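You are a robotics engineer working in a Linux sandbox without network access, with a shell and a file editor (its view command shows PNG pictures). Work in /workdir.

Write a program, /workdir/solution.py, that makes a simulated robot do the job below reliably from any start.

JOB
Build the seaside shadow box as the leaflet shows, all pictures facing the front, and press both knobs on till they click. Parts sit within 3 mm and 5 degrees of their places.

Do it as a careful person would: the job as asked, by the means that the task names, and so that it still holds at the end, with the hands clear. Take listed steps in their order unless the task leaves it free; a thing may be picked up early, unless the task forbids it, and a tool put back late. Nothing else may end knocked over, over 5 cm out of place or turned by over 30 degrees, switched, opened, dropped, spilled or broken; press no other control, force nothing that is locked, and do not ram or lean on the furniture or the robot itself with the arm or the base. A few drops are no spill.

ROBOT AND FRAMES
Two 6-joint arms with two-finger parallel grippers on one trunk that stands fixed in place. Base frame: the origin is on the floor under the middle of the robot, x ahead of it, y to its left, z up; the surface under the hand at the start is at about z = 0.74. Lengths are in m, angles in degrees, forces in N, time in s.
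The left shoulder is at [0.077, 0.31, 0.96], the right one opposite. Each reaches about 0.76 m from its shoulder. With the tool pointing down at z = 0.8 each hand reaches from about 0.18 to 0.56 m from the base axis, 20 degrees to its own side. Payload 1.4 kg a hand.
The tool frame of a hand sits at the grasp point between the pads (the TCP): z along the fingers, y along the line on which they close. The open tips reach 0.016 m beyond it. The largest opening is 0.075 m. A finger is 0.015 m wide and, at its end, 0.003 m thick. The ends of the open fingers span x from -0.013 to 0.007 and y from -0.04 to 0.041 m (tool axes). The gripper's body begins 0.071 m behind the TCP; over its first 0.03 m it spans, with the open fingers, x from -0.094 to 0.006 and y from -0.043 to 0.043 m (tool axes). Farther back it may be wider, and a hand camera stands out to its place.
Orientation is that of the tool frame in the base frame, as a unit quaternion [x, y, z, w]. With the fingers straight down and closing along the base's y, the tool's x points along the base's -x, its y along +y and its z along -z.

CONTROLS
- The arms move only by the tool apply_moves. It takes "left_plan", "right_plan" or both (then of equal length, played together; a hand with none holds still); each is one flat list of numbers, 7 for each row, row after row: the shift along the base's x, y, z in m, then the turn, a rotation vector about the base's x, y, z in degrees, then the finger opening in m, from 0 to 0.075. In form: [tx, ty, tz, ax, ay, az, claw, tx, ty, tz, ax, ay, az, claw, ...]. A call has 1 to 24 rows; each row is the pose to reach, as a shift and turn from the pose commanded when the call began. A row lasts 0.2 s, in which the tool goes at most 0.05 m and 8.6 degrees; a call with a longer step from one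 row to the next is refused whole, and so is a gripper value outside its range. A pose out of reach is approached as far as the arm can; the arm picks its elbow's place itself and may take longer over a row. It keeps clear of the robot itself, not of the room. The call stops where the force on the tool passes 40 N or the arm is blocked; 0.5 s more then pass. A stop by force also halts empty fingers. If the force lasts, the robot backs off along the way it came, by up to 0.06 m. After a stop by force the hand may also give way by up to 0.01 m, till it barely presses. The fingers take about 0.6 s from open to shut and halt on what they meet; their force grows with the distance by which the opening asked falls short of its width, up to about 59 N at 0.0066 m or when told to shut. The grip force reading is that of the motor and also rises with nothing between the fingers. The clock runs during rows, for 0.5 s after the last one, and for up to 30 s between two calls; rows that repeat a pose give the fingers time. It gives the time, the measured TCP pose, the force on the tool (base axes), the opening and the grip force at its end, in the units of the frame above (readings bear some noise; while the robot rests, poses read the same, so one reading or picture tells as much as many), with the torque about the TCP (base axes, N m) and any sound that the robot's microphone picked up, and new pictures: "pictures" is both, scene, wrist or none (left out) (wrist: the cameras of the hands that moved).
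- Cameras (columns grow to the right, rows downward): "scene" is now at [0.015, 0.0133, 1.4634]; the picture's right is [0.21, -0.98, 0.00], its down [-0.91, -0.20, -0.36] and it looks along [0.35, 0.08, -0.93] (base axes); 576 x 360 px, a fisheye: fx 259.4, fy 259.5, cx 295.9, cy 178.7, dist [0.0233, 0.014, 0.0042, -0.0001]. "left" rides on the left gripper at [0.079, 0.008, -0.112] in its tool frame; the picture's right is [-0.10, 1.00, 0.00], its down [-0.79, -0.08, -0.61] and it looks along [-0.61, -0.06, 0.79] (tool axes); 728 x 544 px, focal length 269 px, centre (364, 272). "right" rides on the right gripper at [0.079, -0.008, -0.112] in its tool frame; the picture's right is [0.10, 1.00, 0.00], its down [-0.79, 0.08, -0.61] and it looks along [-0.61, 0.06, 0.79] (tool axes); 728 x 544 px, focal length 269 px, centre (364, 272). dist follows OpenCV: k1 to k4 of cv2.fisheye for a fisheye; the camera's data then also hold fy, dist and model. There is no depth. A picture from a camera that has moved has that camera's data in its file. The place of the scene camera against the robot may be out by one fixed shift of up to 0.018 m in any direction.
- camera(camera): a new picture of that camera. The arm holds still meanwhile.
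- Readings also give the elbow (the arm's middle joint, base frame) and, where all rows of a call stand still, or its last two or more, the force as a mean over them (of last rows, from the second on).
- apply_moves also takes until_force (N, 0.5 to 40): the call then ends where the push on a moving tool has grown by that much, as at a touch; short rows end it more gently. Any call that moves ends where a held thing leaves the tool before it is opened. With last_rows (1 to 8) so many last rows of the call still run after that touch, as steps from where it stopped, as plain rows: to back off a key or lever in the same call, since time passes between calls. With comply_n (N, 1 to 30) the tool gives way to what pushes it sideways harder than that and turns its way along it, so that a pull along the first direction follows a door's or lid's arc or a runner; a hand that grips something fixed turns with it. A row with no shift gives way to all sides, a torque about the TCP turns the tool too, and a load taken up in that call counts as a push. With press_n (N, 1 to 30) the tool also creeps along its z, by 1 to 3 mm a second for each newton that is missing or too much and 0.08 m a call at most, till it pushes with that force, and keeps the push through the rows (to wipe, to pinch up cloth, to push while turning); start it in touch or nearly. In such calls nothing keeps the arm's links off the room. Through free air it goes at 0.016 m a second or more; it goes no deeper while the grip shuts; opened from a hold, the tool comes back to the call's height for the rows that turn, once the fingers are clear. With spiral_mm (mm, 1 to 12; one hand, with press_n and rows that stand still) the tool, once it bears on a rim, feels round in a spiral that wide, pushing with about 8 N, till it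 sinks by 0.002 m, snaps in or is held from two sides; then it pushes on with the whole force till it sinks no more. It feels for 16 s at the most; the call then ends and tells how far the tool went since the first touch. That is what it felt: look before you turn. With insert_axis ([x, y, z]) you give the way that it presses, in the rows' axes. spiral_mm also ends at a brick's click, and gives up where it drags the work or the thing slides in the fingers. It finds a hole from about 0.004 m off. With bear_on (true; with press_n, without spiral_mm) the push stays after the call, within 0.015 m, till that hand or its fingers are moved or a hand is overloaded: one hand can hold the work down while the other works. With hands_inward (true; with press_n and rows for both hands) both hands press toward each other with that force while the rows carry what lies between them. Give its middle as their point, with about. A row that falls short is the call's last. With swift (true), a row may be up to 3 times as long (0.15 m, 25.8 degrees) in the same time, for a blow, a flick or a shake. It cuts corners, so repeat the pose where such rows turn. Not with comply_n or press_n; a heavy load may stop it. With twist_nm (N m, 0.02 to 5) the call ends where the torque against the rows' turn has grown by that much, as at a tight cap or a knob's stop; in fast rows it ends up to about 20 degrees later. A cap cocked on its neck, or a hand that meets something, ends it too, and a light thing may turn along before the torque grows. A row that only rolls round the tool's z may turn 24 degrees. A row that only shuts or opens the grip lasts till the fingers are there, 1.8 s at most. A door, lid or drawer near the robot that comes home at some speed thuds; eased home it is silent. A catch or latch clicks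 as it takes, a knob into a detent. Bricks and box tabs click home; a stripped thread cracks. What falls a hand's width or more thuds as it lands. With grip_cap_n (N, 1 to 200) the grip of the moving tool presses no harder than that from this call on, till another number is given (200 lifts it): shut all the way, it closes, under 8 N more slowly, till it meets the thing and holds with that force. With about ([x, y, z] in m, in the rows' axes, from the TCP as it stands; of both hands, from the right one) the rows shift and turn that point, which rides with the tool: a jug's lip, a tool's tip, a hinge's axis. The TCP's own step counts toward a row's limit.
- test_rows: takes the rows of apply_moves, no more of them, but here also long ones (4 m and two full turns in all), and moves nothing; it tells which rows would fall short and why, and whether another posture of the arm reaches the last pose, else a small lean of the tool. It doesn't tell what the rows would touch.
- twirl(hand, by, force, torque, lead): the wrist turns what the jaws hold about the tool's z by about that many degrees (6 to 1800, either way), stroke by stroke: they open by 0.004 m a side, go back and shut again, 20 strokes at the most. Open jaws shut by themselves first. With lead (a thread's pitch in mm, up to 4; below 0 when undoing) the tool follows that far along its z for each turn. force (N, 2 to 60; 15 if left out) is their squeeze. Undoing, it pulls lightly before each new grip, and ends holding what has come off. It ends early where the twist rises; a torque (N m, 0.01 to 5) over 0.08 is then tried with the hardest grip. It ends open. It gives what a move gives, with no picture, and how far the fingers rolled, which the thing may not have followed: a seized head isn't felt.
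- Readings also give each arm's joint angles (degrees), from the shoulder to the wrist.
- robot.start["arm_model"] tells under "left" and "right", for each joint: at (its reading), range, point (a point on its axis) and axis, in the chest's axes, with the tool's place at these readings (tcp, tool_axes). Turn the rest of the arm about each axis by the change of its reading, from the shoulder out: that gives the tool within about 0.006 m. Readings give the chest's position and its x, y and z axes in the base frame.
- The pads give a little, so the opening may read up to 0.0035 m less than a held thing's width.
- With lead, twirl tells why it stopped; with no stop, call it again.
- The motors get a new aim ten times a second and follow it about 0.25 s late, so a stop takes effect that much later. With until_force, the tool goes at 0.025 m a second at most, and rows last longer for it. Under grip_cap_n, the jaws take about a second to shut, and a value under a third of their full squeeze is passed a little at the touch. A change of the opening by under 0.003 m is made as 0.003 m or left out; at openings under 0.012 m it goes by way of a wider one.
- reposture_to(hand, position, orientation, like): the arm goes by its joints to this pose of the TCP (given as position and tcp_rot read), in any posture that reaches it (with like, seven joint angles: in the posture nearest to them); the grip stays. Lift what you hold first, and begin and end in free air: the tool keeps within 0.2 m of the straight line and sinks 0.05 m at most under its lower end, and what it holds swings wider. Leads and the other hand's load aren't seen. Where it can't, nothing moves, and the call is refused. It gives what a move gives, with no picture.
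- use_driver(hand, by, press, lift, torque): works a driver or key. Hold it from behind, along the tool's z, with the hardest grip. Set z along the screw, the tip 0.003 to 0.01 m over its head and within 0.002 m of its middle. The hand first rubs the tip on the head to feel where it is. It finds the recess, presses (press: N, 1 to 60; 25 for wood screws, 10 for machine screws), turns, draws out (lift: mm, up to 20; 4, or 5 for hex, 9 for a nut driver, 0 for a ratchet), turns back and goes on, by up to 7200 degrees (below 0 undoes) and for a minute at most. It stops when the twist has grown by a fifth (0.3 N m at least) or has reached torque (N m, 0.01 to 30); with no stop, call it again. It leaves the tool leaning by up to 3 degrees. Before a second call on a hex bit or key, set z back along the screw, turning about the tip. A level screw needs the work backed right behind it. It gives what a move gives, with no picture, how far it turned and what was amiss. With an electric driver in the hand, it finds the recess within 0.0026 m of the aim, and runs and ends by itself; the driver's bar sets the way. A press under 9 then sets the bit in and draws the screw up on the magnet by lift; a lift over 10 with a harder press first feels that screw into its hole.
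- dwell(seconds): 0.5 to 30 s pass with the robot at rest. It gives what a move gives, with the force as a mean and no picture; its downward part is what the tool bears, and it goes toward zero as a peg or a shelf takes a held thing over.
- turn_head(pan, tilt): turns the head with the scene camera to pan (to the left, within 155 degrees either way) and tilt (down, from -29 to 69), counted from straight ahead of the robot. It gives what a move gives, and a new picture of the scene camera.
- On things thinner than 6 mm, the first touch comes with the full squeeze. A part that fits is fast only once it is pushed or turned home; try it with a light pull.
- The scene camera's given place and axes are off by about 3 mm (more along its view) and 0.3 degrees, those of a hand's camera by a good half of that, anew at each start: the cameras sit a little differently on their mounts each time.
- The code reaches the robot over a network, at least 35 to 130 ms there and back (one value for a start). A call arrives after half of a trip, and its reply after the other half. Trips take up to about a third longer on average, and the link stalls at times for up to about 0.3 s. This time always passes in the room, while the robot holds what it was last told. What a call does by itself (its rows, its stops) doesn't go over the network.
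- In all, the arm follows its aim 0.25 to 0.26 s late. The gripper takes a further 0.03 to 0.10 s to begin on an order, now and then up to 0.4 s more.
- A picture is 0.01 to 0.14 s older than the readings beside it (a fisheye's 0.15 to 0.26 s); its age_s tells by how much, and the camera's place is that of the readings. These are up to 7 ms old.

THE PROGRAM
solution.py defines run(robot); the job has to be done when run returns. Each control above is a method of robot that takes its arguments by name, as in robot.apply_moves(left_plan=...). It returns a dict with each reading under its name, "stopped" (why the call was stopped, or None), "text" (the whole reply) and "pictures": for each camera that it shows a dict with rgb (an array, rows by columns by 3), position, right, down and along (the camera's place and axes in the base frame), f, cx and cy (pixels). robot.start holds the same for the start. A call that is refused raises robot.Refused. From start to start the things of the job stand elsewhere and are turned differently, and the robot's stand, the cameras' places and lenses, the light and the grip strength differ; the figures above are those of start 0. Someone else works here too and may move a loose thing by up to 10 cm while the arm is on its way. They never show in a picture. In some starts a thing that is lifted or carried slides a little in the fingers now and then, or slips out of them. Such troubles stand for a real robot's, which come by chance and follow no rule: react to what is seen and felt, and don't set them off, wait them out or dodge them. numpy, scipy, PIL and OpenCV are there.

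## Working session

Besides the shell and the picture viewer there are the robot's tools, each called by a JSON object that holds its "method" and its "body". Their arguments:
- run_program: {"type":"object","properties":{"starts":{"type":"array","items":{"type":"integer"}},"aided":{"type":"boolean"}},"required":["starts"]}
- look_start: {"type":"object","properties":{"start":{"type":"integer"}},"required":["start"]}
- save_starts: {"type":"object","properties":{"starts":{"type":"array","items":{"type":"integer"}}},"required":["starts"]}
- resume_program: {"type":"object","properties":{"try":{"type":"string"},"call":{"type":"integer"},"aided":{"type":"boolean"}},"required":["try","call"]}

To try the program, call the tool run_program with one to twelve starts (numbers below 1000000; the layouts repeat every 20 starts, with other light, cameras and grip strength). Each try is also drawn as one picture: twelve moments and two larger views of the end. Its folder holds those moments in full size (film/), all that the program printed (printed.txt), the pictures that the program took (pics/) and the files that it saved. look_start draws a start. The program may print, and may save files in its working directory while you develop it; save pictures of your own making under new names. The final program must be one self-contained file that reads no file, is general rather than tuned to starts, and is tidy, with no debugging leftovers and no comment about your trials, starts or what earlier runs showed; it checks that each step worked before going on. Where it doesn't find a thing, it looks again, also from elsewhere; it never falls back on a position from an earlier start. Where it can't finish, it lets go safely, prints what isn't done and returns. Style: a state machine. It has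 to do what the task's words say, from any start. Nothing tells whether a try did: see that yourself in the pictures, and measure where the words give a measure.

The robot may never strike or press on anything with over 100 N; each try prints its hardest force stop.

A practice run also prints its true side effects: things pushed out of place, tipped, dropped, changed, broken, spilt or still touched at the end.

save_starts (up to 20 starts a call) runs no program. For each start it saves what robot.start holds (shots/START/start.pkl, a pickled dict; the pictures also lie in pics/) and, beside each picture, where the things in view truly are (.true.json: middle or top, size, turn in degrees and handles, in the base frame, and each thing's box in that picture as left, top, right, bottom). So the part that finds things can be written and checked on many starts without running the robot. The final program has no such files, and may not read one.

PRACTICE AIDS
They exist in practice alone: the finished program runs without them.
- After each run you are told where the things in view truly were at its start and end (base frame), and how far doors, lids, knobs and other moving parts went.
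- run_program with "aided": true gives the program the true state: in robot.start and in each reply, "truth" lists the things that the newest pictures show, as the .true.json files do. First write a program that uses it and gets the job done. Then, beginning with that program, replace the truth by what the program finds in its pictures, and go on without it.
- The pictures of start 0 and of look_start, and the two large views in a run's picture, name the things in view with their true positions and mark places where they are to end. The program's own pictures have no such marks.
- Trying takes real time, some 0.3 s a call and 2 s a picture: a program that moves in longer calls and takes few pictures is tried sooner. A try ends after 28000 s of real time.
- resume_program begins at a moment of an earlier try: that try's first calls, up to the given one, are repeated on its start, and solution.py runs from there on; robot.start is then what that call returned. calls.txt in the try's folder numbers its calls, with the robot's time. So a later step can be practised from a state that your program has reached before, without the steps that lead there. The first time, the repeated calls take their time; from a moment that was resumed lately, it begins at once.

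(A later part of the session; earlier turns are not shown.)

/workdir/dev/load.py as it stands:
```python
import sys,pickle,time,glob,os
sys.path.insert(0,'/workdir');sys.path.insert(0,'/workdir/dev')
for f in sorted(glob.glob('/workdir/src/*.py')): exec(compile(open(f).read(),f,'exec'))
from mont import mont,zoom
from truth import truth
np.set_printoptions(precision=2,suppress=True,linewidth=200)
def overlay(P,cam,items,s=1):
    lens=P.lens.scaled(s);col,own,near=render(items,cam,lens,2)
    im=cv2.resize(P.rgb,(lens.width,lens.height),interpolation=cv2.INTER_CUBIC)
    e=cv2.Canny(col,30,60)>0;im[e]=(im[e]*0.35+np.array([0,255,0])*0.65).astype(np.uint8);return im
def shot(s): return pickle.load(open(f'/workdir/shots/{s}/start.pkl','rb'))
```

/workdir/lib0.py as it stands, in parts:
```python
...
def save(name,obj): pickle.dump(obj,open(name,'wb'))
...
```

```bash
cd /workdir && cat src/80_job.py; cat dev/dbg.py
```

```text
# ---------------------------------------------------------------------------
# The job, as a state machine: each state does one step and returns the next
# ---------------------------------------------------------------------------
class Job(Crew):
    GAZES = ((0, 58), (15, 62), (-15, 62), (0, 48))
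    PECKS = ((0, 0), (0, 0), (0, 1.2), (0, -1.2), (1.5, 0), (-1.5, 0))
    MOST_STATES, MOST_TROUBLES = 50, 5

    def __init__(self, robot):
        super().__init__(robot)
        self.todo, self.borrowed, self.eyes = list(self.kit.parts), {}, []
        self.states = self.troubles = self.clicks = 0
        self.grip = self.lift = self.fitting = self.mover = self.goal = None

    def run(self):
        state = self.survey
        while state is not None:
            self.states += 1
            try:
                state = state()
            except (Trouble, self.robot.Refused) as trouble:
                print(f"Trouble: {trouble}.")
                self.troubles += 1
                state = self.recover if self.troubles <= self.MOST_TROUBLES + 2 else self.give_up

    def spent(self):
        """Whether the present part has taken too many steps, or has given too much trouble."""
        return self.states > self.MOST_STATES or self.troubles > self.MOST_TROUBLES

    def survey(self):
        """Finds everything with the scene camera; what stays hidden is sought with the hands' cameras."""
        kit = self.kit
        self.park(*self.arms.values())
        for gaze in self.GAZES:
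            view = self.overview(*gaze)
            known = [thing for thing in kit.things() if thing.parent is None and thing is not kit.leaflet]
            if known and gaze == self.GAZES[0]:
                for thing in known:
                    self.belief.loosen(thing, flat(2, 0.1 if thing in kit.knobs else 1))
                matches = self.study(view, known[0])
                kit.unknown += [thing for thing in known if not matches[thing].seen]
            kit.seek_unknown(view)
            if not kit.unknown:
                return self.choose if self.plan.homes else self.calibrate
        raise Trouble("not in sight: " + ", ".join(thing.name for thing in kit.unknown))

    def calibrate(self):
        """Each hand looks at its board and at the box, which tells how its joints are off."""
        boards = self.kit.boards
        for arm in reversed(self.arms.values()):
            self.park(self.other(arm))
            for thing in (boards[arm.side], self.kit.box):
                if self.visit(arm, self.plan.overlooks(arm, thing)):
                    self.find_fingers(arm, self.sight(arm, thing))
        self.plan.homes = {board: board.pose() for board in boards.values()}
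        return self.choose

    def choose(self):
        """Decides whether the next part can be built in, or the box or its board has to be moved first."""
        holding = any(map(self.load, self.arms.values()))
        if self.spent():
            return self.put_back if holding else self.give_up
        if not self.todo:
            return self.tidy
        part, plan = self.todo[0], self.plan
        options = plan.pick_options(part)
        costs = [option[0] for option in options]
        if np.isinf(min(costs)):
            self.mover, self.goal = part.board, plan.board_goal(part.board, self.todo)
            if self.goal is None:
                raise Trouble(f"the {part.name} cannot be reached")
            return self.drag
        if holding:
            if np.isfinite(plan.seat_option(part, part.local, BRUSH)[0]):
                return self.carry
        elif choice := plan.grip_for(part, options):
            self.grip, self.lift = choice
            return self.pick
        self.mover, self.goal = self.kit.box, plan.box_goal(self.todo, costs)
        if self.goal is not None:
            return self.drag
        if holding:
            return self.put_back
        raise Trouble(f"there is no place for the box at which the {part.name} goes in")

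    def drag(self):
        """Slides the box or a board over the table toward its goal."""
        thing, belief = self.mover, self.belief
        passengers = [part for part in self.kit.loose() if self.kit.lies_on(thing, part.pose()[:3, 3])]
        if thing is not self.kit.box:
            self.borrowed.setdefault(thing, thing.pose())
        with belief.riding(passengers, thing):
            haul = self.plan.haul(thing, self.plan.track(thing, self.goal))
            if haul is None:
                raise Trouble(f"the {thing.name} cannot be gripped")
            arm, grip, thickness, count = haul
            self.park(self.other(arm))
            if not self.take_hold(arm, thing, grip, 0.035, thickness):
                return self.choose
            track, held = self.plan.track(thing, self.goal)[:count], inverse(thing.pose()) @ arm.pose()
            try:
                arm.glide([shift(z=-2 * MM) @ T @ held for T in track], pace=0.008, rest=2, free=False)
                lag = blend(np.eye(4), track[-1] @ inverse(levelled(arm.pose() @ inverse(held))), 0.8)
                if arm.solve(lag @ track[-1] @ held)[1] > 1:
                    arm.glide([shift(z=-2 * MM) @ lag @ track[-1] @ held], pace=0.004, rest=2, free=False)
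                arm.relax()
            finally:
                belief.put(thing, None, levelled(arm.pose() @ inverse(held)), flat(6, 4))
        arm.jaws(thickness + PICK_GAP)
        arm.rise(0.035)
        self.sight(arm, thing)
        return self.choose

    def pick(self):
        """Takes the next part and lifts it clear. One that already stands in its seat is only pressed home."""
        part, kit = self.todo[0], self.kit
        arm, base = self.arms[part.side], part.parent
        if not self.take_hold(arm, part, self.grip, self.lift, part.thickness):
            return self.choose
        if base is None:
            part.holder = inverse(part.board.pose()) @ part.pose()
        self.belief.attach(part, arm.tool)
        self.loosen_in_hand(part, (0.3, 3, 0.3), (3, 0.5, 3))
        centred = sigmas(0.15, (2, 0, 3) if part in kit.knobs else (1, 0, 0.2))
        self.belief.steer(part, inverse(self.grip), inverse(part.local) @ shift(*PINCH), slice(1, 6, 2), centred)
        if base is kit.box:
            self.eyes = [arm]
            return self.insert
        self.clicks = arm.clicks
        arm.rise(part.depth + 0.018, pace=0.004)
        self.belief.loosen(part.board, flat(1, 0.5))
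        self.check_grip(arm, part)
        return self.choose

    def check_grip(self, arm, part):
        if not arm.holds(part.thickness):
            raise Trouble(f"the {part.name} has slipped out of the fingers")

    def carry(self):
        """Brings the part above its seat."""
        part = self.todo[0]
        arm = self.arms[part.side]
        _, seat, hover = self.plan.seat_option(part, part.local, BRUSH)
        fitting = self.fitting = Fitting(arm, part, self.kit.box, seat, part.entry, hover)
        heights = np.arange(hover, (PIN_TOP + 14) * MM - seat[2, 3], 0.005)
        fitting.hover = max([z for z in heights if arm.solve(fitting.aim(z))[1] > 4], default=hover)
        if self.hover_over(fitting) and np.isfinite(self.plan.seat_option(part, part.local, BRUSH)[0]):
            return self.insert
        return self.choose

    def put_back(self):
        """Brings the part above the place from which it was taken."""
        part = self.todo[0]
        self.fitting = Fitting(self.arms[part.side], part, part.board, part.holder, part.depth, part.depth + 0.03)
        return self.insert if self.hover_over(self.fitting) or self.hover_over(self.fitting) else self.give_up

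    def hover_over(self, fitting):
        """Takes the part to where its way down starts, and sees how it is held. Tells whether that place still holds."""
        arm, part = fitting.arm, fitting.part
        aimed = fitting.aim(fitting.hover)
        self.travel(arm, shift(z=0.004) @ aimed)
        self.check_grip(arm, part)
        self.sight(arm, fitting.base)
        if np.greater(gap(fitting.aim(fitting.hover), aimed), (0.015, 6)).any():
            return False
        self.loosen_in_hand(part, (1.5, 0.05, 4), (0.3, 4, 0.1))
        self.eyes = [self.other(arm), arm]
        if not (part.upright and self.post_watcher(fitting)):
            self.eyes = [arm]
            self.park(self.other(arm))
            self.check(fitting, self.eyes)
        return np.less(gap(fitting.aim(fitting.hover), aimed), (0.015, 6)).all()

    def insert(self):
        """Lines the part up just above its socket, grooves or pins, and lowers it home."""
        fitting = self.fitting
        arm, part = fitting.arm, fitting.part
        for offset in self.PECKS:
            if not fitting.engaged():
                fitting.approach()
                for _ in range(3):
                    arm.settle(fitting.aim(fitting.entry + 5 * MM), fitting.foot(), sigmas((2, 2, 2.5), 1.5), 3)
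                    error = fitting.errors()
                    self.check_grip(arm, part)
                    self.check(fitting, self.eyes)
                    if np.abs(fitting.errors() - error).max() < 3 * MM:
                        break
                fitting.enter(offset)
            fitting.lower(offset)
            self.check_grip(arm, part)
            self.belief.loosen(fitting.base, flat(1, 0.5))
            self.loosen_in_hand(part, (0.5, 0.1, 0.5), (0.7, 1.5, 0.2))
            self.check(fitting, self.eyes)
            if fitting.seated():
                return self.press if part in self.kit.knobs and fitting.base is self.kit.box else self.release
        if fitting.engaged():
            return self.release
        raise Trouble(f"the {part.name} does not go in")

    def press(self):
        """Presses a knob on until it clicks."""
        arm, start = self.fitting.arm, self.fitting.arm.pose()
        for newtons, sway in ((8, 0), (13, 0), (18, 0), (22, 1.5), (26, 0)):
            if arm.clicks == self.clicks:
                arm.push(start, self.fitting.foot(), newtons, sway)
        arm.push(start, self.fitting.foot(), 1)
        arm.relax()
        if arm.clicks == self.clicks:
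            raise Trouble(f"the {self.fitting.part.name} does not click")
        return self.release

    def release(self):
        """Lets go of the part and draws back."""
        fitting = self.fitting
        arm, part, height = fitting.arm, fitting.part, max(fitting.height(), 0)
        arm.jaws(part.thickness + RELEASE_GAP)
        self.belief.put(part, fitting.base, shift(z=height / 2) @ fitting.seat,
                        sigmas((0.5, 0.5, 1.5 + height / MM / 2), (1.5, 1, 0.7)))
        self.belief.loosen(fitting.base, flat(1, 0.5))
        arm.rise(max(self.lift, fitting.hover if fitting.entry < 0.02 else 0), pace=0.006)
        return self.inspect

    def inspect(self):
        """Checks that the part sits in its place."""
        fitting = self.fitting
        part, matches = fitting.part, self.check(fitting, self.eyes)
        if any(match.missing for match in matches) and not any(match.clear for match in matches):
            self.belief.loosen(part, sigmas((1, 1, 10), (2, 3, 1)))
            matches = self.check(fitting, self.eyes)
            if all(match.missing for match in matches):
                raise Trouble(f"the {part.name} is not seen in its place")
        if fitting.base is not self.kit.box:
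            if not part.upright:
                self.belief.attach(part, None)
        elif np.less(gap(part.local, fitting.seat), (2.5 * MM, 4.5)).all():
            self.belief.put(part, fitting.base, fitting.seat, IN_SLOT)
            self.todo.remove(part)
            self.states = self.troubles = 0
        else:
            raise Trouble(f"the {part.name} does not sit right")
        return self.choose

    def tidy(self):
        """Pushes back a board that was pulled far from its place, and draws the hands away."""
        for board, home in self.borrowed.items():
            if gap(board.pose(), home)[0] > 0.035:
                self.mover, self.goal = board, home
                return self.drag
        self.park(*self.arms.values())
        print("The shadow box is built, and both knobs have clicked.")

    def recover(self):
        """Gets the hands clear after a step went wrong, so that the table can be looked over anew."""
        for arm in self.arms.values():
            part = self.load(arm)
            arm.jaws(arm.opening)
            if part and arm.holds(part.thickness):
                if self.fitting and self.fitting.part is part and self.fitting.engaged():
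                    return self.give_up if self.spent() else self.insert
            else:
                self.let_go(arm)
                self.kit.unknown += [part] if part else []
            self.back_off(arm)
        return self.choose if self.spent() else self.survey

    def give_up(self):
        """Sets down what is held, draws the hands away, and tells what is not done."""
        for arm in self.arms.values():
            with contextlib.suppress(Trouble, self.robot.Refused):
                if self.load(arm):
                    self.creep(arm, -0.005, lambda clearance: clearance < 4 * MM)
                self.let_go(arm)
                self.back_off(arm)
        with contextlib.suppress(Trouble, self.robot.Refused):
            self.park(*self.arms.values())
        print("Not done: " + (", ".join(part.name for part in self.todo) or "pushing the board back") + ".")


def run(robot):
    Job(robot).run()


# ---- development logging (not part of the final program) ----
import pickle, time, traceback
np.set_printoptions(precision=1, suppress=True, linewidth=200)
LOG = open("log.txt", "w"); SNAPS = []; CALLS = [0]; TRUTH = {}; T0 = time.time(); STATES = []
def log(*a):
    LOG.write("%4d %4.0f " % (CALLS[0], time.time() - T0) + " ".join(str(x) for x in a) + "\n"); LOG.flush()
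def f3(v, k=1000, n=1): return "(" + " ".join("%.*f" % (n, x * k) for x in v) + ")"
def f6(s): return f3(s[:3]) + f3(np.degrees(s[3:]), 1)
TNAME = {"box": "shadow box frame", "surf": "surf cutout", "beach huts": "beach hut cutout", "boat": "boat cutout", "wave": "wave cutout", "pier": "pier cutout", "lighthouse": "lighthouse cutout", "big wheel": "big wheel cutout", "left side panel": "striped side panel", "right side panel": "striped side panel", "sky": "sky panel", "pane": "clear pane", "front knob": "corner knob", "back knob": "corner knob"}
def vs_truth(thing):
    c = [t for t in TRUTH.get("now", []) if t["name"] == TNAME.get(thing.name, thing.name)]
    if not c: return ""
    k = thing.mesh.packed().corners; p = apply(thing.pose(), (k.min(0) + k.max(0)) / 2)
    t = min(c, key=lambda t: np.linalg.norm(p - t["centre"]))
    return "err" + f3(p - t["centre"], 1000, 0) + " y%.1f t%.0f/%d" % (wrap(heading(thing.pose()) - t["yaw"], 180), tilt(thing.pose()), t["tilt"])
class Spy:
    def __init__(s, robot): s.r = robot; s.start = robot.start; s.Refused = robot.Refused
    def __getattr__(s, name):
        f = getattr(s.r, name)
        def call(**k):
            rep = f(**k); CALLS[0] += 1
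            if "left_contact_force" in rep: TRUTH["reply"] = {k: v for k, v in rep.items() if k != "pictures"}
            if rep.get("pictures") and "truth" in rep: TRUTH["now"] = rep["truth"]
            extra = [l for l in rep.get("text", "").split("\n") if not l.startswith(("left_", "right_", "time", "chest", "head", "left joints", "right joints", "stops so", "taken"))]
            if any(extra): log("   TEXT", extra)
            if rep.get("pictures"): TRUTH["shot"] = {c: {k: v for k, v in p.items() if k != "rgb"} for c, p in rep["pictures"].items()}
            return rep
        return call
def snapshot(job):
    b = job.belief; idx = {id(t): i for i, t in enumerate(b.things)}
    return dict(spread=b.spread.copy(), things=[{k: (idx.get(id(v)) if k == "parent" else v) for k, v in vars(t).items() if k in ("parent", "local", "offsets", "reading", "angles", "places", "slopes")} for t in b.things],
                unknown=[idx[id(t)] for t in job.kit.unknown], eyes=[a.side for a in job.eyes], borrowed={idx[id(t)]: v for t, v in job.borrowed.items()}, holders={idx[id(p)]: p.holder for p in job.kit.parts}, fitting=job.fitting and (job.fitting.arm.side, idx[id(job.fitting.part)], idx[id(job.fitting.base)], job.fitting.seat, job.fitting.entry, job.fitting.hover), todo=[idx[id(t)] for t in job.todo], homes={idx[id(t)]: v for t, v in job.plan.homes.items()},
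                arms={s: {k: v for k, v in vars(a).items() if k in ("mount", "command", "opening", "width", "sag", "friction", "clicks")} for s, a in job.arms.items()},
                job={k: v for k, v in vars(job).items() if isinstance(v, (int, float, tuple, np.ndarray, str)) or v is None}, mover=idx.get(id(job.mover)), call=CALLS[0])
def unsnap(job, s):
    b = job.belief; b.spread = s["spread"].copy()
    for t, v in zip(b.things, s["things"]):
        vars(t).update(v); t.parent = None if v["parent"] is None else b.things[v["parent"]]
    job.eyes = [job.arms[k] for k in s["eyes"]]; job.borrowed = {b.things[i]: v for i, v in s["borrowed"].items()}
    for i, v in s["holders"].items(): b.things[i].holder = v
    f = s["fitting"]
    job.kit.unknown[:] = [b.things[i] for i in s["unknown"]]; job.todo = [b.things[i] for i in s["todo"]]
    job.plan.homes = {b.things[i]: v for i, v in s["homes"].items()}
    for k, a in job.arms.items(): vars(a).update(s["arms"][k])
    vars(job).update(s["job"]); job.mover = None if s["mover"] is None else b.things[s["mover"]]
    job.fitting = f and Fitting(job.arms[f[0]], b.things[f[1]], b.things[f[2]], *f[3:])
def wrap_method(cls, name, after=None, before=None):
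    f = getattr(cls, name)
    def g(self, *a, **k):
        c = before(self, *a, **k) if before else None
        r = f(self, *a, **k)
        if after: after(self, r, c, *a, **k)
        return r
    g.__name__ = name; setattr(cls, name, g)
JOB = []
def post_snap(job, view, c, *a):
    s = snapshot(job); s.update(shot=TRUTH.get("shot"), steps=[], truth=TRUTH.get("now")); SNAPS.append(s)
wrap_method(Crew, "snap", post_snap); wrap_method(Crew, "overview", post_snap)
def relative(view, t): return inverse(view.camera.parent.pose()) @ t.pose() if view.camera.parent else t.pose()
def who(view): return "look#%d%s" % (len(SNAPS) - 1, list(SNAPS[-1]["shot"])[0][0].upper())
STUDIES = []
wrap_method(Crew, "study", lambda j, m, c, *a, **k: STUDIES.append(m))
def pre_locate(job, view, anchor, without=None):
    STUDIES.clear(); SNAPS[-1]["steps"].append(("locate", anchor.name, without and without.name)); return relative(view, anchor), view.doubt(anchor)
def post_locate(job, r, c, view, t, without=None):
    m = STUDIES[-1]
    log("  " + who(view), t.name, "" if r else "LOST", "/".join("%d:%.2f:%.2f" % (x[t].count, x[t].share, overall(x)) for x in STUDIES), "d%.1f" % c[1], f6(step_of(inverse(c[0]) @ relative(view, t))), vs_truth(t),
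        "BAD:" + ",".join("%s %d:%.2f" % (o.name, x.count, x.share) for o, x in m.items() if x.missing) if any(x.missing for x in m.values()) else "")
wrap_method(Crew, "locate", post_locate, pre_locate)
def pre_spot(job, view, t):
    SNAPS[-1]["steps"].append(("spot", t.name)); return relative(view, t), view.doubt(t)
def state_of(j):
    f = j.fitting
    return f6(step_of(inverse(f.base.pose() @ f.seat) @ f.part.pose())) if f and j.todo and f.part is j.todo[0] else ""
def post_spot(job, m, c, view, t):
    log("    spot", t.name, "%d:%.2f d%.1f" % (m.count, m.share, c[1]), f6(step_of(inverse(c[0]) @ relative(view, t))), vs_truth(t), "=>", state_of(job))
wrap_method(Crew, "spot", post_spot, pre_spot)
wrap_method(Kit, "seek", lambda s, r, c, view, thing, *a: log("  seek", thing.name, r, f3(thing.pose()[:3, 3], 1, 3), "%.0f" % heading(thing.pose()), vs_truth(thing)))
def post_settle(a, r, c, goal, point, *x, **k): log("  settle", CALLS[0] - c[0], c[1], "->", f6(a.error(goal, point)[0]))
wrap_method(Arm, "settle", post_settle, lambda a, goal, point, *x, **k: (CALLS[0], f6(a.error(goal, point)[0])))
def forces(a):
    r = TRUTH["reply"]; return "F" + f3(r.get(a.side + "_mean force", r[a.side + "_contact_force"]), 1) + " T" + f3(r[a.side + "_wrist_torque"], 1, 2)
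wrap_method(Arm, "jaws", lambda a, r, c, *x, **k: log("  jaws %.1f" % (a.width * 1000), f6(step_of(inverse(c) @ a.pose())), forces(a)), lambda a, *x, **k: a.pose())
wrap_method(Arm, "push", lambda a, r, c, g, p, *x: log("   push", x, state_of(JOB[0]), forces(a)))
wrap_method(Arm, "relax", lambda a, r, c: log("   relax", state_of(JOB[0]), forces(a)))
wrap_method(Arm, "glide", lambda a, r, c, poses, **k: log("  glide", f6(a.error(poses[-1], (0, 0, 0))[0]), "w%.1f" % (a.width * 1000), forces(a)))
wrap_method(Arm, "step_to", lambda a, r, c, *x, **k: k.get("free") is False and log("   down", state_of(JOB[0]), forces(a)))
DRIVES = []
wrap_method(Arm, "drive", lambda a, r, c, path, **k: DRIVES.append(dict(side=a.side, start=c[0], goal=path[-1], n=len(path), end=a.joints.angles, cmd=a.chain.solve(a.command)[0], sag=c[1], friction=c[2], free=k.get("free", True))), lambda a, *x, **k: (a.joints.angles, a.sag, a.friction))
wrap_method(Crew, "find_fingers", lambda j, r, c, a, v: log("  fingers", r, f6(step_of(inverse(a.mount) @ a.camera.local))))
wrap_method(Crew, "reach", lambda j, r, c, a, goal, *x: log("  reach", a.side, f3(goal[:3, 3], 1, 3), *([f6(a.error(goal, (0, 0, 0))[0]), "q", f3(a.joints.angles, 1, 0), "off", f3(a.joints.offsets, 1), "w%.1f" % (a.width * 1000)] if r else ["NO WAY"])))
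wrap_method(Fitting, "lower", lambda f, r, c, o: log("  lowered", o, "h%.1f" % (f.height() * 1000)))
def pre_state(name):
    def f(j):
        s = snapshot(j); s["state"] = name; STATES.append(s); p = j.todo[0] if j.todo else None; x = ""
        if name == "pick": x = "x%.0f lean%.0f yaw%.0f" % (apply(j.grip, PINCH)[0] * 1000, np.degrees(np.arcsin(j.grip[2, 0])), heading(j.grip))
        if name == "drag": x = "%s %s %.0f -> %s %.0f" % (j.mover.name, f3(j.mover.pose()[:2, 3], 1, 3), heading(j.mover.pose()), f3(j.goal[:2, 3], 1, 3), heading(j.goal))
        if name == "insert": x = "in hand " + f6(step_of(shift(*-PINCH) @ p.local @ j.grip @ shift(*PINCH))) + " eyes %d" % len(j.eyes)
        if name != "choose": log("STATE", name, p.name if p else "", x)
        if STOP_AT and (name, p.name if p else "") == STOP_AT: raise KeyboardInterrupt
    return f
STOP_AT = None; RESUME = None
for n in [n for n in "survey calibrate choose drag pick carry put_back insert press release inspect tidy give_up recover".split() if hasattr(Job, n)]:
    wrap_method(Job, n, None, pre_state(n))
_init = Trouble.__init__
def _t(self, *a): _init(self, *a); log("TROUBLE", *a)
Trouble.__init__ = _t
def run(robot):
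    job = Job(Spy(robot)); JOB.append(job)
    try:
        if RESUME:
            s = pickle.loads(__import__("base64").b64decode(RESUME)); unsnap(job, s); CALLS[0] = s["call"]
            job.survey = lambda: getattr(job, s["state"])
        job.run()
    except KeyboardInterrupt: pass
    except Exception: log(traceback.format_exc()); print(traceback.format_exc()[-600:])
    finally:
        log("END todo", [p.name for p in job.todo]); print("left:", len(job.todo), "real %.0f s" % (time.time() - T0))
        pickle.dump(dict(drives=DRIVES, looks=SNAPS, states=STATES, start={k: v for k, v in robot.start.items() if k != "pictures"}), open("snaps.pkl", "wb"))
```

```bash
cd /workdir && cat dev/sm.sh; cat dev/lk.py; awk '$1>=262 && $1<=372' runs/018_start6/log.txt | cut -c1-260
```

```text
#!/bin/bash
# summary of runs: sm.sh 018
for d in runs/$1_start*; do echo "== $d"; grep -E "STATE insert|STATE drag|lowered|TROUBLE|TEXT|Traceback" $d/log.txt | awk '{ if ($3=="STATE" && $4=="insert") printf "; %s%s:", $5, ($6=="in"?"":substr($6,1,1)); else if ($3=="STATE") printf " [drag]"; else if ($3=="lowered") printf " %s", substr($NF,2); else if ($3=="TROUBLE") printf " !T@%s", $1; else if ($3=="TEXT") printf " %s", (index($0,"snap")?"snap":"txt@" $1); else printf " CRASH"}'; echo; tail -1 $d/log.txt; done
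"""usage: lk.py RUN LOOK[,LOOK..] [crop x0,y0,x1,y1] : picture beside overlay after refit"""
exec(open('/workdir/dev/load.py').read())
import json
from PIL import Image
_d=open('/workdir/dev/dbg.py').read()
exec(_d[_d.index('def f3'):_d.index('TNAME')]);exec(_d[_d.index('def unsnap'):_d.index('def wrap_method')])
class R0:
    def __init__(s,start): s.start=start
def open_run(run):
    d=glob.glob(f'/workdir/runs/*{run}')[-1];S=pickle.load(open(d+'/snaps.pkl','rb'))
    st=dict(S['start']);st['pictures']={c:dict(json.load(open(f'{d}/pics/000_{c}.json')),rgb=np.zeros((544,728,3),np.uint8)) for c in('left','right')}
    S['files']=sorted((f for f in glob.glob(d+'/pics/*.png') if '/000_' not in f),key=lambda f:int(os.path.basename(f).split('_')[0]))
    assert len(S['files'])==len(S['looks']),(len(S['files']),len(S['looks']))
    return Job(R0(st)),S
def get_view(job,S,n):
    s=S['looks'][n];unsnap(job,s);side,c=list(s['shot'].items())[0]
    fs=[S['files'][n]]
    c=dict(c,rgb=np.array(Image.open(fs[0]).convert('RGB')))
    N={t.name:t for t in job.belief.things};N[None]=None;main=[(x[0],[N[n] for n in x[1:]]) for x in s['steps']]
    if side=='scene': return View(job.belief,overhead_picture(c)[0],job.head),main
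    return View(job.belief,hand_picture(c),job.arms[side].camera,job.screens),main
if __name__=='__main__':
    job,S=open_run(sys.argv[1]);rows=[]
    box=[int(x) for x in sys.argv[3].split(',')] if len(sys.argv)>3 else [200,130,530,420]
    for n in map(int,sys.argv[2].split(',')):
        v,main=get_view(job,S,n);m=[getattr(job,f)(v,*a) for f,a in main];print(n,[vars(x) if isinstance(x,Match) else x for x in m])
        k=min(3,760/(box[2]-box[0]));o=overlay(v.picture,v.camera.pose(),[t.item() for t in job.kit.things()]+v.screens(),k)
        raw=cv2.resize(v.picture.rgb,o.shape[1::-1],interpolation=cv2.INTER_CUBIC);sl=np.s_[int(box[1]*k):int(box[3]*k),int(box[0]*k):int(box[2]*k)]
        rows.append(np.hstack([raw[sl],o[sl]]))
    Image.fromarray(np.vstack(rows)).save('/workdir/v/a.png')
 262  487    relax (0.0 0.0 1.8)(0.9 0.4 0.1) F(-2.1 2.3 -1.2) T(0.01 -0.02 0.02)
 262  487   lowered (1.5, 0) h1.8
 263  488   look#85R box  500:0.87:0.86 d1.9 (0.0 -0.1 0.0)(0.0 0.0 0.0) err(2 3 0) y-0.4 t0/0 
 263  488     spot big wheel 491:0.93 d1.1 (0.3 -0.1 0.0)(-0.1 -0.1 -0.0) err(1 3 -1) y0.7 t1/1 => (0.3 -0.0 1.8)(0.8 0.3 0.1)
 264  489   look#86L box  500:0.94:0.82 d1.0 (-0.2 -0.2 0.1)(-0.0 -0.0 -0.1) err(2 3 0) y-0.4 t0/0 BAD:beach huts 477:0.39,pier 500:0.37
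 264  489     spot big wheel 196:0.85 d0.7 (-0.1 0.2 0.0)(0.1 0.1 0.1) err(2 3 -1) y0.9 t1/1 => (0.5 0.3 1.8)(1.0 0.2 0.3)
 264  489 STATE release big wheel 
 265  491   jaws 13.2 (-0.9 -0.6 0.4)(0.3 -0.2 -0.0) F(-0.2 0.3 -0.2) T(-0.04 -0.02 -0.01)
 266  493   glide (-0.6 0.3 -1.5)(0.3 0.1 -0.1) w13.2 F(-3.1 4.1 -1.2) T(-0.04 -0.04 0.02)
 266  493 STATE inspect big wheel 
 267  495   look#87R box  500:0.88:0.86 d1.9 (0.0 0.1 0.0)(0.0 0.0 0.0) err(2 3 0) y-0.4 t0/0 
 267  495     spot big wheel 500:0.94 d2.8 (0.2 0.0 -1.6)(1.6 0.1 0.1) err(2 3 -1) y-0.3 t2/3 => (0.2 -0.0 -0.7)(1.6 0.1 0.1)
 268  496   look#88L box  500:0.93:0.91 d2.2 (1.8 -1.8 1.0)(-0.0 0.0 -0.0) err(2 3 0) y-0.4 t0/0 BAD:pier 337:0.40
 268  496     spot big wheel 254:0.90 d1.0 (-0.1 0.1 0.6)(0.9 -0.1 0.3) err(2 3 -1) y0.0 t3/3 => (0.0 0.1 -0.0)(2.5 0.1 0.4)
 268  496 STATE pick left side panel x-15 lean-30 yaw180
 270  499   reach left (0.573 0.108 0.867) (1.2 5.6 5.8)(1.8 -1.0 0.1) q (18 62 37 67 63 -65) off (-0.3 0.5 -0.5 4.8 -0.6 -2.5) w22.1
 271  501   look#89L cutout board  500:0.04:0.07/500:0.87:0.85 d3.4 (-11.7 -29.0 -14.4)(-5.9 2.3 0.0) err(2 3 -1) y0.2 t0/0 
 273  502   settle 2 (-6.1 -9.9 -22.7)(-4.4 1.4 -0.1) -> (-0.6 -0.3 -0.4)(-0.3 0.1 -0.2)
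 274  504   glide (2.1 7.2 -3.7)(2.1 -0.6 -0.0) w21.8 F(1.8 -1.1 6.5) T(0.18 -0.14 0.08)
 275  506   look#90L cutout board  500:0.04:0.08/500:0.84:0.78 d2.3 (6.9 19.5 10.8)(4.0 -1.5 0.0) err(2 3 -1) y0.2 t0/0 
 281  510   settle 6 (6.4 23.1 10.8)(6.0 -2.0 -0.0) -> (3.9 13.1 -0.6)(2.8 -1.7 0.0)
 282  512   jaws 0.0 (-2.6 8.1 0.2)(-1.8 -0.4 1.0) F(2.3 -0.6 -0.1) T(-0.02 0.04 0.03)
 282  512 TROUBLE the fingers closed to 0.0 mm on the left side panel
 282  512 STATE recover left side panel 
 283  512   jaws 0.0 (-0.0 -0.0 -0.1)(-0.0 0.0 0.0) F(2.0 -0.9 -0.3) T(-0.01 0.06 0.06)
 284  513   jaws 11.9 (0.8 -3.6 -0.5)(0.7 0.3 -0.3) F(-3.2 0.6 -0.6) T(0.01 -0.02 0.06)
 285  515   glide (-0.3 -1.0 5.6)(0.0 -0.4 0.3) w11.9 F(0.4 0.4 0.4) T(0.00 0.01 0.00)
 286  517   jaws 33.7 (-0.0 0.1 0.4)(-0.1 0.1 0.0) F(-0.3 0.1 0.1) T(-0.02 -0.01 0.01)
 286  517 STATE survey left side panel 
 288  521   reach left (0.186 0.480 0.990) (1.0 -3.6 -1.0)(-0.4 0.8 0.5) q (-58 -6 107 74 91 -1) off (-0.4 0.5 -0.5 4.7 -0.7 -2.6) w11.9
 290  524   reach right (0.186 -0.480 0.990) (0.5 -0.7 -0.4)(-0.1 -0.0 -0.4) q (-58 -2 104 75 88 -3) off (0.3 -0.2 0.0 2.7 2.2 -0.8) w33.7
 291  527 STATE pick left side panel x-15 lean-30 yaw180
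 293  532   reach left (0.574 0.109 0.867) (0.2 2.3 10.4)(1.0 -0.6 0.5) q (17 62 38 66 63 -66) off (-0.3 0.5 -0.5 4.7 -0.7 -2.6) w22.1
 294  533   look#92L cutout board  500:0.87:0.76 d5.2 (1.3 0.8 -0.0)(-0.4 0.3 -0.3) err(3 3 -1) y0.2 t0/0 BAD:left side panel 441:0.21
 294  533   settle 0 (0.9 1.7 4.9)(-0.4 -0.0 0.2) -> (0.9 1.7 4.9)(-0.4 -0.0 0.2)
 295  534   glide (-0.1 -0.3 3.9)(-0.1 -0.2 -0.0) w22.1 F(1.1 -0.7 1.7) T(0.01 -0.01 -0.02)
 296  535   look#93L cutout board  500:0.86:0.74 d1.6 (1.0 1.5 0.9)(0.5 -0.2 -0.1) err(3 3 -1) y0.2 t0/0 BAD:left side panel 458:0.21
 302  538   settle 6 (0.1 0.7 3.4)(0.3 -0.3 -0.1) -> (-0.1 -1.5 0.4)(-0.2 -0.1 -0.1)
 303  540   jaws 3.0 (0.3 -0.8 0.2)(0.2 -0.1 -0.1) F(-1.9 0.5 1.1) T(0.03 -0.01 0.00)
 304  542   glide (-0.8 -1.7 0.8)(-0.4 -0.1 -0.0) w3.0 F(-3.2 1.4 -0.9) T(-0.05 -0.03 0.00)
 304  542 STATE carry left side panel 
 306  548   reach left (0.335 -0.062 0.963) (-1.9 -2.0 -1.7)(-0.4 -0.3 0.1) q (52 25 78 48 72 -34) off (-0.4 0.6 -0.6 4.8 -0.7 -2.6) w3.0
 307  550   look#94L box  500:0.93:0.78 d4.0 (-1.6 -1.9 1.4)(-0.2 0.0 0.0) err(2 3 0) y-0.5 t0/0 BAD:beach huts 201:0.38,pier 206:0.32,big wheel 219:0.28
 309  556   reach right (0.272 -0.182 0.886) (0.1 0.5 -0.7)(-0.3 0.2 -0.1) q (10 -16 143 34 73 50) off (0.2 -0.2 0.0 2.8 2.2 -0.8) w33.7
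 310  557   look#95R box  500:0.93:0.86 d2.8 (0.6 3.3 0.4)(0.4 -0.1 0.3) err(3 3 0) y-0.5 t0/0 BAD:pier 500:0.35
 310  557     spot left side panel 500:0.98 d13.4 (-0.8 0.0 -0.6)(-0.0 0.1 -0.0) err(2 3 -0) y0.3 t1/1 => (0.4 4.1 129.7)(0.6 0.4 -0.2)
 310  557 STATE insert left side panel in hand (0.3 0.0 -0.5)(0.0 0.0 0.0) eyes 2
 311  559   settle 1 (-0.3 -4.0 -3.7)(-0.6 -0.4 0.2) -> (-0.8 -1.1 -2.2)(-0.1 0.2 0.1)
 312  561   glide (-0.1 -0.6 1.5)(-0.1 -0.3 -0.2) w3.0 F(-0.4 0.6 0.7) T(-0.02 0.03 -0.04)
 312  561   settle 0 (0.2 -0.8 0.6)(-0.1 -0.3 -0.2) -> (0.2 -0.8 0.6)(-0.1 -0.3 -0.2)
 313  562   look#96R box  500:0.93:0.87 d0.2 (-0.1 -0.0 0.1)(-0.0 0.0 -0.0) err(3 3 0) y-0.5 t0/0 BAD:pier 415:0.34
 313  562     spot left side panel 500:0.89 d1.6 (0.4 0.1 0.5)(-0.2 -0.1 -0.0) err(1 3 -0) y-0.4 t0/0 => (0.3 1.0 95.8)(-0.1 0.2 0.2)
 314  563   look#97L box  500:0.92:0.78 d1.2 (-1.2 -0.6 -0.1)(0.0 0.2 -0.1) err(2 3 0) y-0.5 t0/0 BAD:beach huts 189:0.39,pier 217:0.32
 314  563     spot left side panel 378:0.76 d0.7 (-0.2 0.4 -0.1)(0.3 0.1 0.2) err(2 2 -1) y-0.1 t0/0 => (1.1 1.9 95.5)(0.3 0.1 0.5)
 320  569   settle 6 (-1.0 -1.8 -0.5)(-0.3 -0.1 -0.5) -> (-0.6 0.3 0.5)(0.6 0.2 -0.0)
 321  570    down (0.7 0.1 90.7)(-0.6 -0.0 -0.3) F(-0.3 0.9 0.4) T(0.01 0.05 0.03)
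 322  575    push (2, 0.6) (-3.8 -0.1 80.3)(-0.4 0.9 0.0) F(0.3 -0.4 -0.2) T(-0.09 -0.03 -0.06)
 323  576    down (-1.6 0.0 65.8)(0.0 0.1 -0.1) F(1.3 -2.4 0.4) T(0.03 0.01 -0.02)
 324  577    down (-2.4 -0.5 49.7)(-0.6 1.0 -0.2) F(-0.4 2.3 1.0) T(-0.01 0.00 0.00)
 325  578    down (-1.4 -0.2 33.5)(0.1 0.1 -0.1) F(0.9 -1.6 -0.1) T(0.11 -0.02 -0.02)
 326  579    down (-2.3 -0.6 18.1)(-0.5 0.9 -0.2) F(-1.4 1.5 0.8) T(0.04 0.04 -0.01)
 327  581    down (-1.1 0.3 2.6)(0.6 -0.5 0.0) F(1.4 -1.7 0.2) T(0.07 -0.02 -0.03)
 328  582    down (-1.0 -0.0 0.2)(0.5 -0.4 -0.0) F(-1.2 1.7 3.1) T(0.27 0.04 -0.05)
 329  584    relax (-1.5 0.7 0.9)(0.4 -0.5 -0.0) F(0.1 -1.1 0.4) T(0.06 0.00 -0.02)
 329  584   lowered (0, 0) h0.9
 330  585   look#98R box  500:0.94:0.83 d1.1 (-0.7 0.9 0.0)(0.0 -0.0 -0.4) err(2 2 0) y0.0 t0/0 BAD:pier 116:0.21,big wheel 237:0.25
 330  585     spot left side panel 500:0.94 d2.1 (0.6 -1.1 0.0)(-0.0 -0.1 0.0) err(2 2 -0) y0.5 t1/1 => (0.6 0.2 0.9)(0.4 -0.6 0.5)
 331  587   look#99L box  500:0.73:0.66 d1.8 (-0.5 -0.3 -0.0)(-0.1 0.0 0.1) err(2 2 0) y-0.0 t0/0 BAD:wave 88:0.14,pier 293:0.19,lighthouse 304:0.24,big wheel 500:0.32
 331  587     spot left side panel 3:1.00 d0.9 (0.0 0.0 0.0)(0.0 0.0 0.0) err(1 1 -0) y0.5 t1/1 => (1.7 0.5 0.7)(0.5 -0.6 0.5)
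 331  587 STATE release left side panel 
 332  588   jaws 13.2 (0.9 0.5 -0.6)(0.0 -0.0 -0.0) F(0.6 -0.8 0.0) T(0.07 0.00 -0.01)
 333  589   glide (-1.5 -0.7 -2.9)(-0.5 0.3 0.0) w13.2 F(2.8 -2.5 -1.9) T(-0.02 0.02 -0.02)
 333  589 STATE inspect left side panel 
 334  590   look#100R box  500:0.91:0.79 d1.1 (-0.0 -0.0 0.0)(0.0 0.0 0.0) err(2 2 0) y0.0 t0/0 BAD:pier 131:0.30,big wheel 374:0.15
 334  591     spot left side panel 500:0.90 d2.1 (-0.0 0.1 0.1)(0.3 0.2 -0.1) err(1 3 0) y-0.1 t0/0 => (-0.0 0.0 0.5)(0.3 0.2 -0.1)
 335  592   look#101L box  500:0.88:0.70 d1.5 (-0.2 -0.2 1.1)(0.0 -0.1 -0.0) err(2 3 0) y0.0 t0/0 BAD:pier 294:0.17,lighthouse 283:0.23,big wheel 438:0.40
 335  592     spot left side panel 233:0.48 d1.1 (-0.1 0.3 -0.0)(0.1 0.0 0.2) err(1 3 0) y0.1 t0/0 => (-0.1 0.3 0.5)(0.4 0.2 0.1)
 335  592 STATE pick right side panel x0 lean-45 yaw180
 337  596   reach left (0.571 0.229 0.865) (1.7 2.6 6.7)(0.7 -0.1 0.0) q (-1 55 54 66 46 -86) off (-0.4 0.5 -0.5 4.8 -0.5 -2.7) w22.1
 338  597   look#102L cutout board  500:0.87:0.78 d3.2 (-1.8 -0.4 -0.5)(0.1 0.4 0.1) err(3 3 -1) y0.2 t0/0 BAD:big wheel 100:0.30,sky 46:0.21
 340  599   settle 2 (-0.3 2.1 7.0)(0.7 0.3 0.1) -> (0.3 0.3 0.7)(-0.0 0.3 -0.2)
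 341  600   glide (-0.4 -0.2 -0.8)(-0.3 0.1 -0.0) w22.1 F(1.9 0.1 1.2) T(-0.03 0.03 -0.05)
 342  601   look#103L cutout board  500:0.78:0.76 d1.4 (0.2 -1.0 -0.4)(-0.0 0.0 -0.1) err(2 3 -1) y0.2 t0/0 BAD:big wheel 98:0.26,sky 30:0.03,pane 79:0.29
 344  602   settle 2 (-0.9 -1.0 -3.1)(-0.3 0.1 -0.3) -> (1.0 0.3 -1.0)(0.3 -1.3 -0.5)
 345  604   jaws 3.0 (1.1 0.5 0.8)(-0.1 -0.0 0.2) F(2.3 0.6 0.1) T(0.01 -0.02 -0.11)
 346  607   glide (0.5 0.0 1.4)(-0.2 -0.0 -0.1) w3.0 F(-1.1 0.0 -1.9) T(0.03 0.00 -0.01)
 346  607 STATE carry right side panel 
 347  613    TEXT ['stopped in row 21 (left hand): the force on the tool passed its limit at 40 N (the readings are from after the stop); the commanded pose is now the measured one']
 347  613 TROUBLE the left arm was stopped: stopped in row 21 (left hand): the force on the tool passed its limit at 40 N (the readings are from after the stop); the commanded pose is now the measured one
 347  613 STATE recover right side panel 
 348  614   jaws 3.0 (6.0 -2.8 3.1)(0.8 0.6 -0.8) F(-8.6 4.0 -4.7) T(0.04 -0.08 0.00)
 349  615   jaws 33.7 (0.5 -0.3 0.5)(0.0 0.1 0.0) F(-0.1 0.0 0.1) T(-0.01 -0.03 -0.03)
 349  615 STATE survey right side panel 
 350  618    TEXT ['stopped in row 4 (left hand): the force on the tool passed its limit at 40 N (the readings are from after the stop); the commanded pose is now the measured one']
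 350  618 TROUBLE the left arm was stopped: stopped in row 4 (left hand): the force on the tool passed its limit at 40 N (the readings are from after the stop); the commanded pose is now the measured one
 350  618 STATE recover right side panel 
 351  619   jaws 3.0 (4.5 0.4 5.3)(0.3 0.4 -0.3) F(6.1 -2.9 0.4) T(-0.02 0.03 0.02)
 352  621   jaws 33.7 (-0.2 -0.1 -0.0)(-0.0 0.0 0.0) F(0.0 0.1 -0.1) T(0.00 0.02 0.01)
 352  621 STATE survey right side panel 
 353  623    TEXT ['stopped in row 8 (left hand): the force on the tool passed its limit at 40 N (the readings are from after the stop); the commanded pose is now the measured one']
 353  623 TROUBLE the left arm was stopped: stopped in row 8 (left hand): the force on the tool passed its limit at 40 N (the readings are from after the stop); the commanded pose is now the measured one
 353  623 STATE recover right side panel 
 354  624   jaws 3.0 (5.4 -3.7 4.0)(1.1 0.8 -0.9) F(5.1 -2.4 0.8) T(0.00 -0.04 -0.02)
 355  625   jaws 33.7 (0.0 0.0 0.0)(-0.0 0.0 -0.0) F(-0.2 0.3 0.1) T(-0.02 -0.04 -0.02)
 355  625 STATE survey right side panel 
 357  631   reach left (0.186 0.480 0.990) (2.2 -3.8 -4.9)(0.5 0.4 0.0) q (-59 -6 106 75 90 -1) off (-0.4 0.5 -0.4 4.8 -0.6 -2.6) w3.0
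 359  635   reach right (0.186 -0.480 0.990) (-0.0 1.5 2.9)(0.3 -0.4 -0.2) q (-59 -2 105 75 88 -3) off (0.3 -0.1 0.1 2.8 2.4 -0.7) w33.7
 360  637 STATE carry right side panel 
 362  644   reach left (0.494 -0.069 0.961) (1.9 4.5 -1.9)(0.5 -0.4 0.1) q (36 49 44 54 57 -42) off (-0.5 0.5 -0.5 4.8 -0.6 -2.6) w3.0
 363  645   look#105L box  500:0.89:0.73 d5.0 (-2.9 -2.1 0.8)(-0.2 0.1 0.1) err(3 2 0) y0.2 t0/0 BAD:beach huts 269:0.31,pier 131:0.16,lighthouse 199:0.23,big wheel 202:0.04
 365  652   reach right (0.405 -0.157 0.887) (0.8 2.4 1.7)(0.5 -0.1 -0.0) q (11 10 120 29 78 66) off (0.3 -0.1 0.1 2.8 2.4 -0.7) w33.7
 366  653   look#106R box  500:0.89:0.75 d3.8 (-0.8 2.0 0.9)(0.5 -0.1 0.3) err(3 2 0) y0.3 t0/0 BAD:pier 500:0.31,lighthouse 396:0.32,big wheel 500:0.12
 366  653     spot right side panel 500:0.94 d13.6 (3.7 0.3 -2.8)(0.2 -2.0 0.2) err(3 2 -0) y0.4 t1/2 => (0.9 -2.2 128.7)(-0.1 -1.5 0.1)
 366  653 STATE insert right side panel in hand (-0.2 0.0 3.6)(-0.3 -3.3 -0.0) eyes 2
 369  656   settle 3 (-0.9 2.3 -2.7)(0.1 1.5 -0.1) -> (1.3 2.1 -0.7)(0.3 -0.3 -0.2)
 370  658   glide (2.1 3.3 -0.2)(0.7 -0.6 -0.2) w3.0 F(3.3 -2.7 0.9) T(0.01 0.02 -0.02)
```

```bash
cd /workdir && ls runs/018_start6 runs/018_start6/film | head -50; cat runs/018_start6/printed.txt | head -30; sed -n '268,272p;345,356p' runs/018_start6/calls.txt | cut -c1-300; python3 dev/lk.py 018_start6 89,90 0,0,728,544
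```

```text
runs/018_start6:
calls.txt
film
film.png
log.txt
pics
printed.txt
snaps.pkl
solution.py

runs/018_start6/film:
00_0s.png
01_38s.png
02_79s.png
03_148s.png
04_212s.png
05_301s.png
06_420s.png
07_567s.png
08_725s.png
09_891s.png
10_1045s.png
11_1166s.png
Trouble: the fingers closed to 0.0 mm on the left side panel.
Trouble: the left arm was stopped: stopped in row 21 (left hand): the force on the tool passed its limit at 40 N (the readings are from after the stop); the commanded pose is now the measured one.
Trouble: the left arm was stopped: stopped in row 4 (left hand): the force on the tool passed its limit at 40 N (the readings are from after the stop); the commanded pose is now the measured one.
Trouble: the left arm was stopped: stopped in row 8 (left hand): the force on the tool passed its limit at 40 N (the readings are from after the stop); the commanded pose is now the measured one.
Trouble: the back knob does not click.
Trouble: the back knob does not click.
Trouble: the back knob does not click.
Trouble: the back knob does not click.
Trouble: the back knob does not click.
Trouble: the back knob does not click.
Not done: back knob.
left: 1 real 1223 s
268 493.0 s camera
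269 498.4 s apply_moves
270 500.8 s apply_moves
271 500.9 s camera
272 502.9 s apply_moves
345 618.4 s apply_moves
346 620.8 s apply_moves
347 625.5 s apply_moves
348 626.9 s apply_moves
349 628.3 s apply_moves
350 629.7 s apply_moves
351 631.1 s apply_moves
352 632.5 s apply_moves
353 634.6 s apply_moves
354 636.0 s apply_moves
355 637.4 s apply_moves
356 642.5 s apply_moves
89 [np.True_]
90 [np.True_]
```

View /workdir/v/a.png

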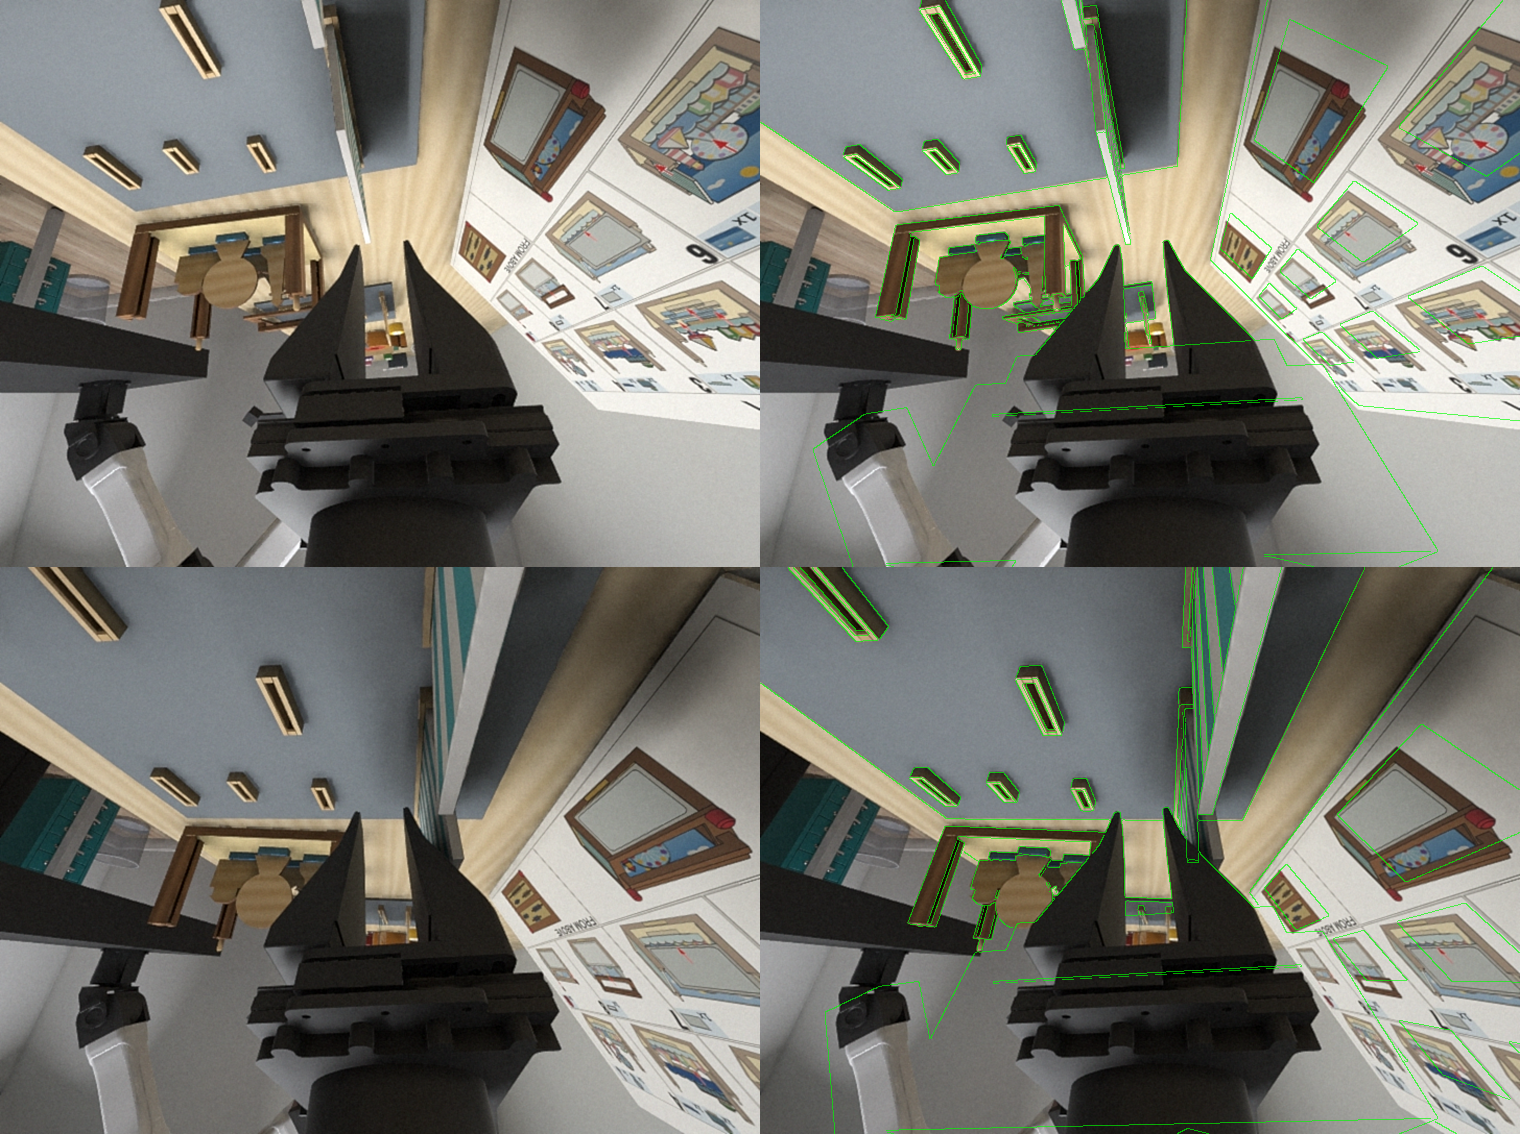

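```bash
cd /workdir && ls runs/018_start6/pics | grep scene; python3 - <<'E'
from PIL import Image
import glob
fs=['runs/018_start6/film/07_567s.png','runs/018_start6/film/00_0s.png']+sorted(glob.glob('runs/018_start6/pics/*scene.png'))[1:4]
ims=[Image.open(f).convert('RGB') for f in fs];print([i.size for i in ims],fs)
W=Image.new('RGB',(1700,1300))
W.paste(ims[0].resize((850,int(850*ims[0].size[1]/ims[0].size[0]))),(0,0));W.paste(ims[1].resize((850,int(850*ims[0].size[1]/ims[0].size[0]))),(850,0))
W.paste(ims[2].resize((850,531)),(0,680));W.paste(ims[3].resize((850,531)),(850,680));W.save('v/a.png')
E
```

```text
000_scene.json
000_scene.png
004_scene.json
004_scene.png
005_scene.json
005_scene.png
331_scene.json
331_scene.png
403_scene.json
403_scene.png
[(640, 400), (640, 400), (576, 360), (576, 360), (576, 360)] ['runs/018_start6/film/07_567s.png', 'runs/018_start6/film/00_0s.png', 'runs/018_start6/pics/004_scene.png', 'runs/018_start6/pics/005_scene.png', 'runs/018_start6/pics/331_scene.png']
```

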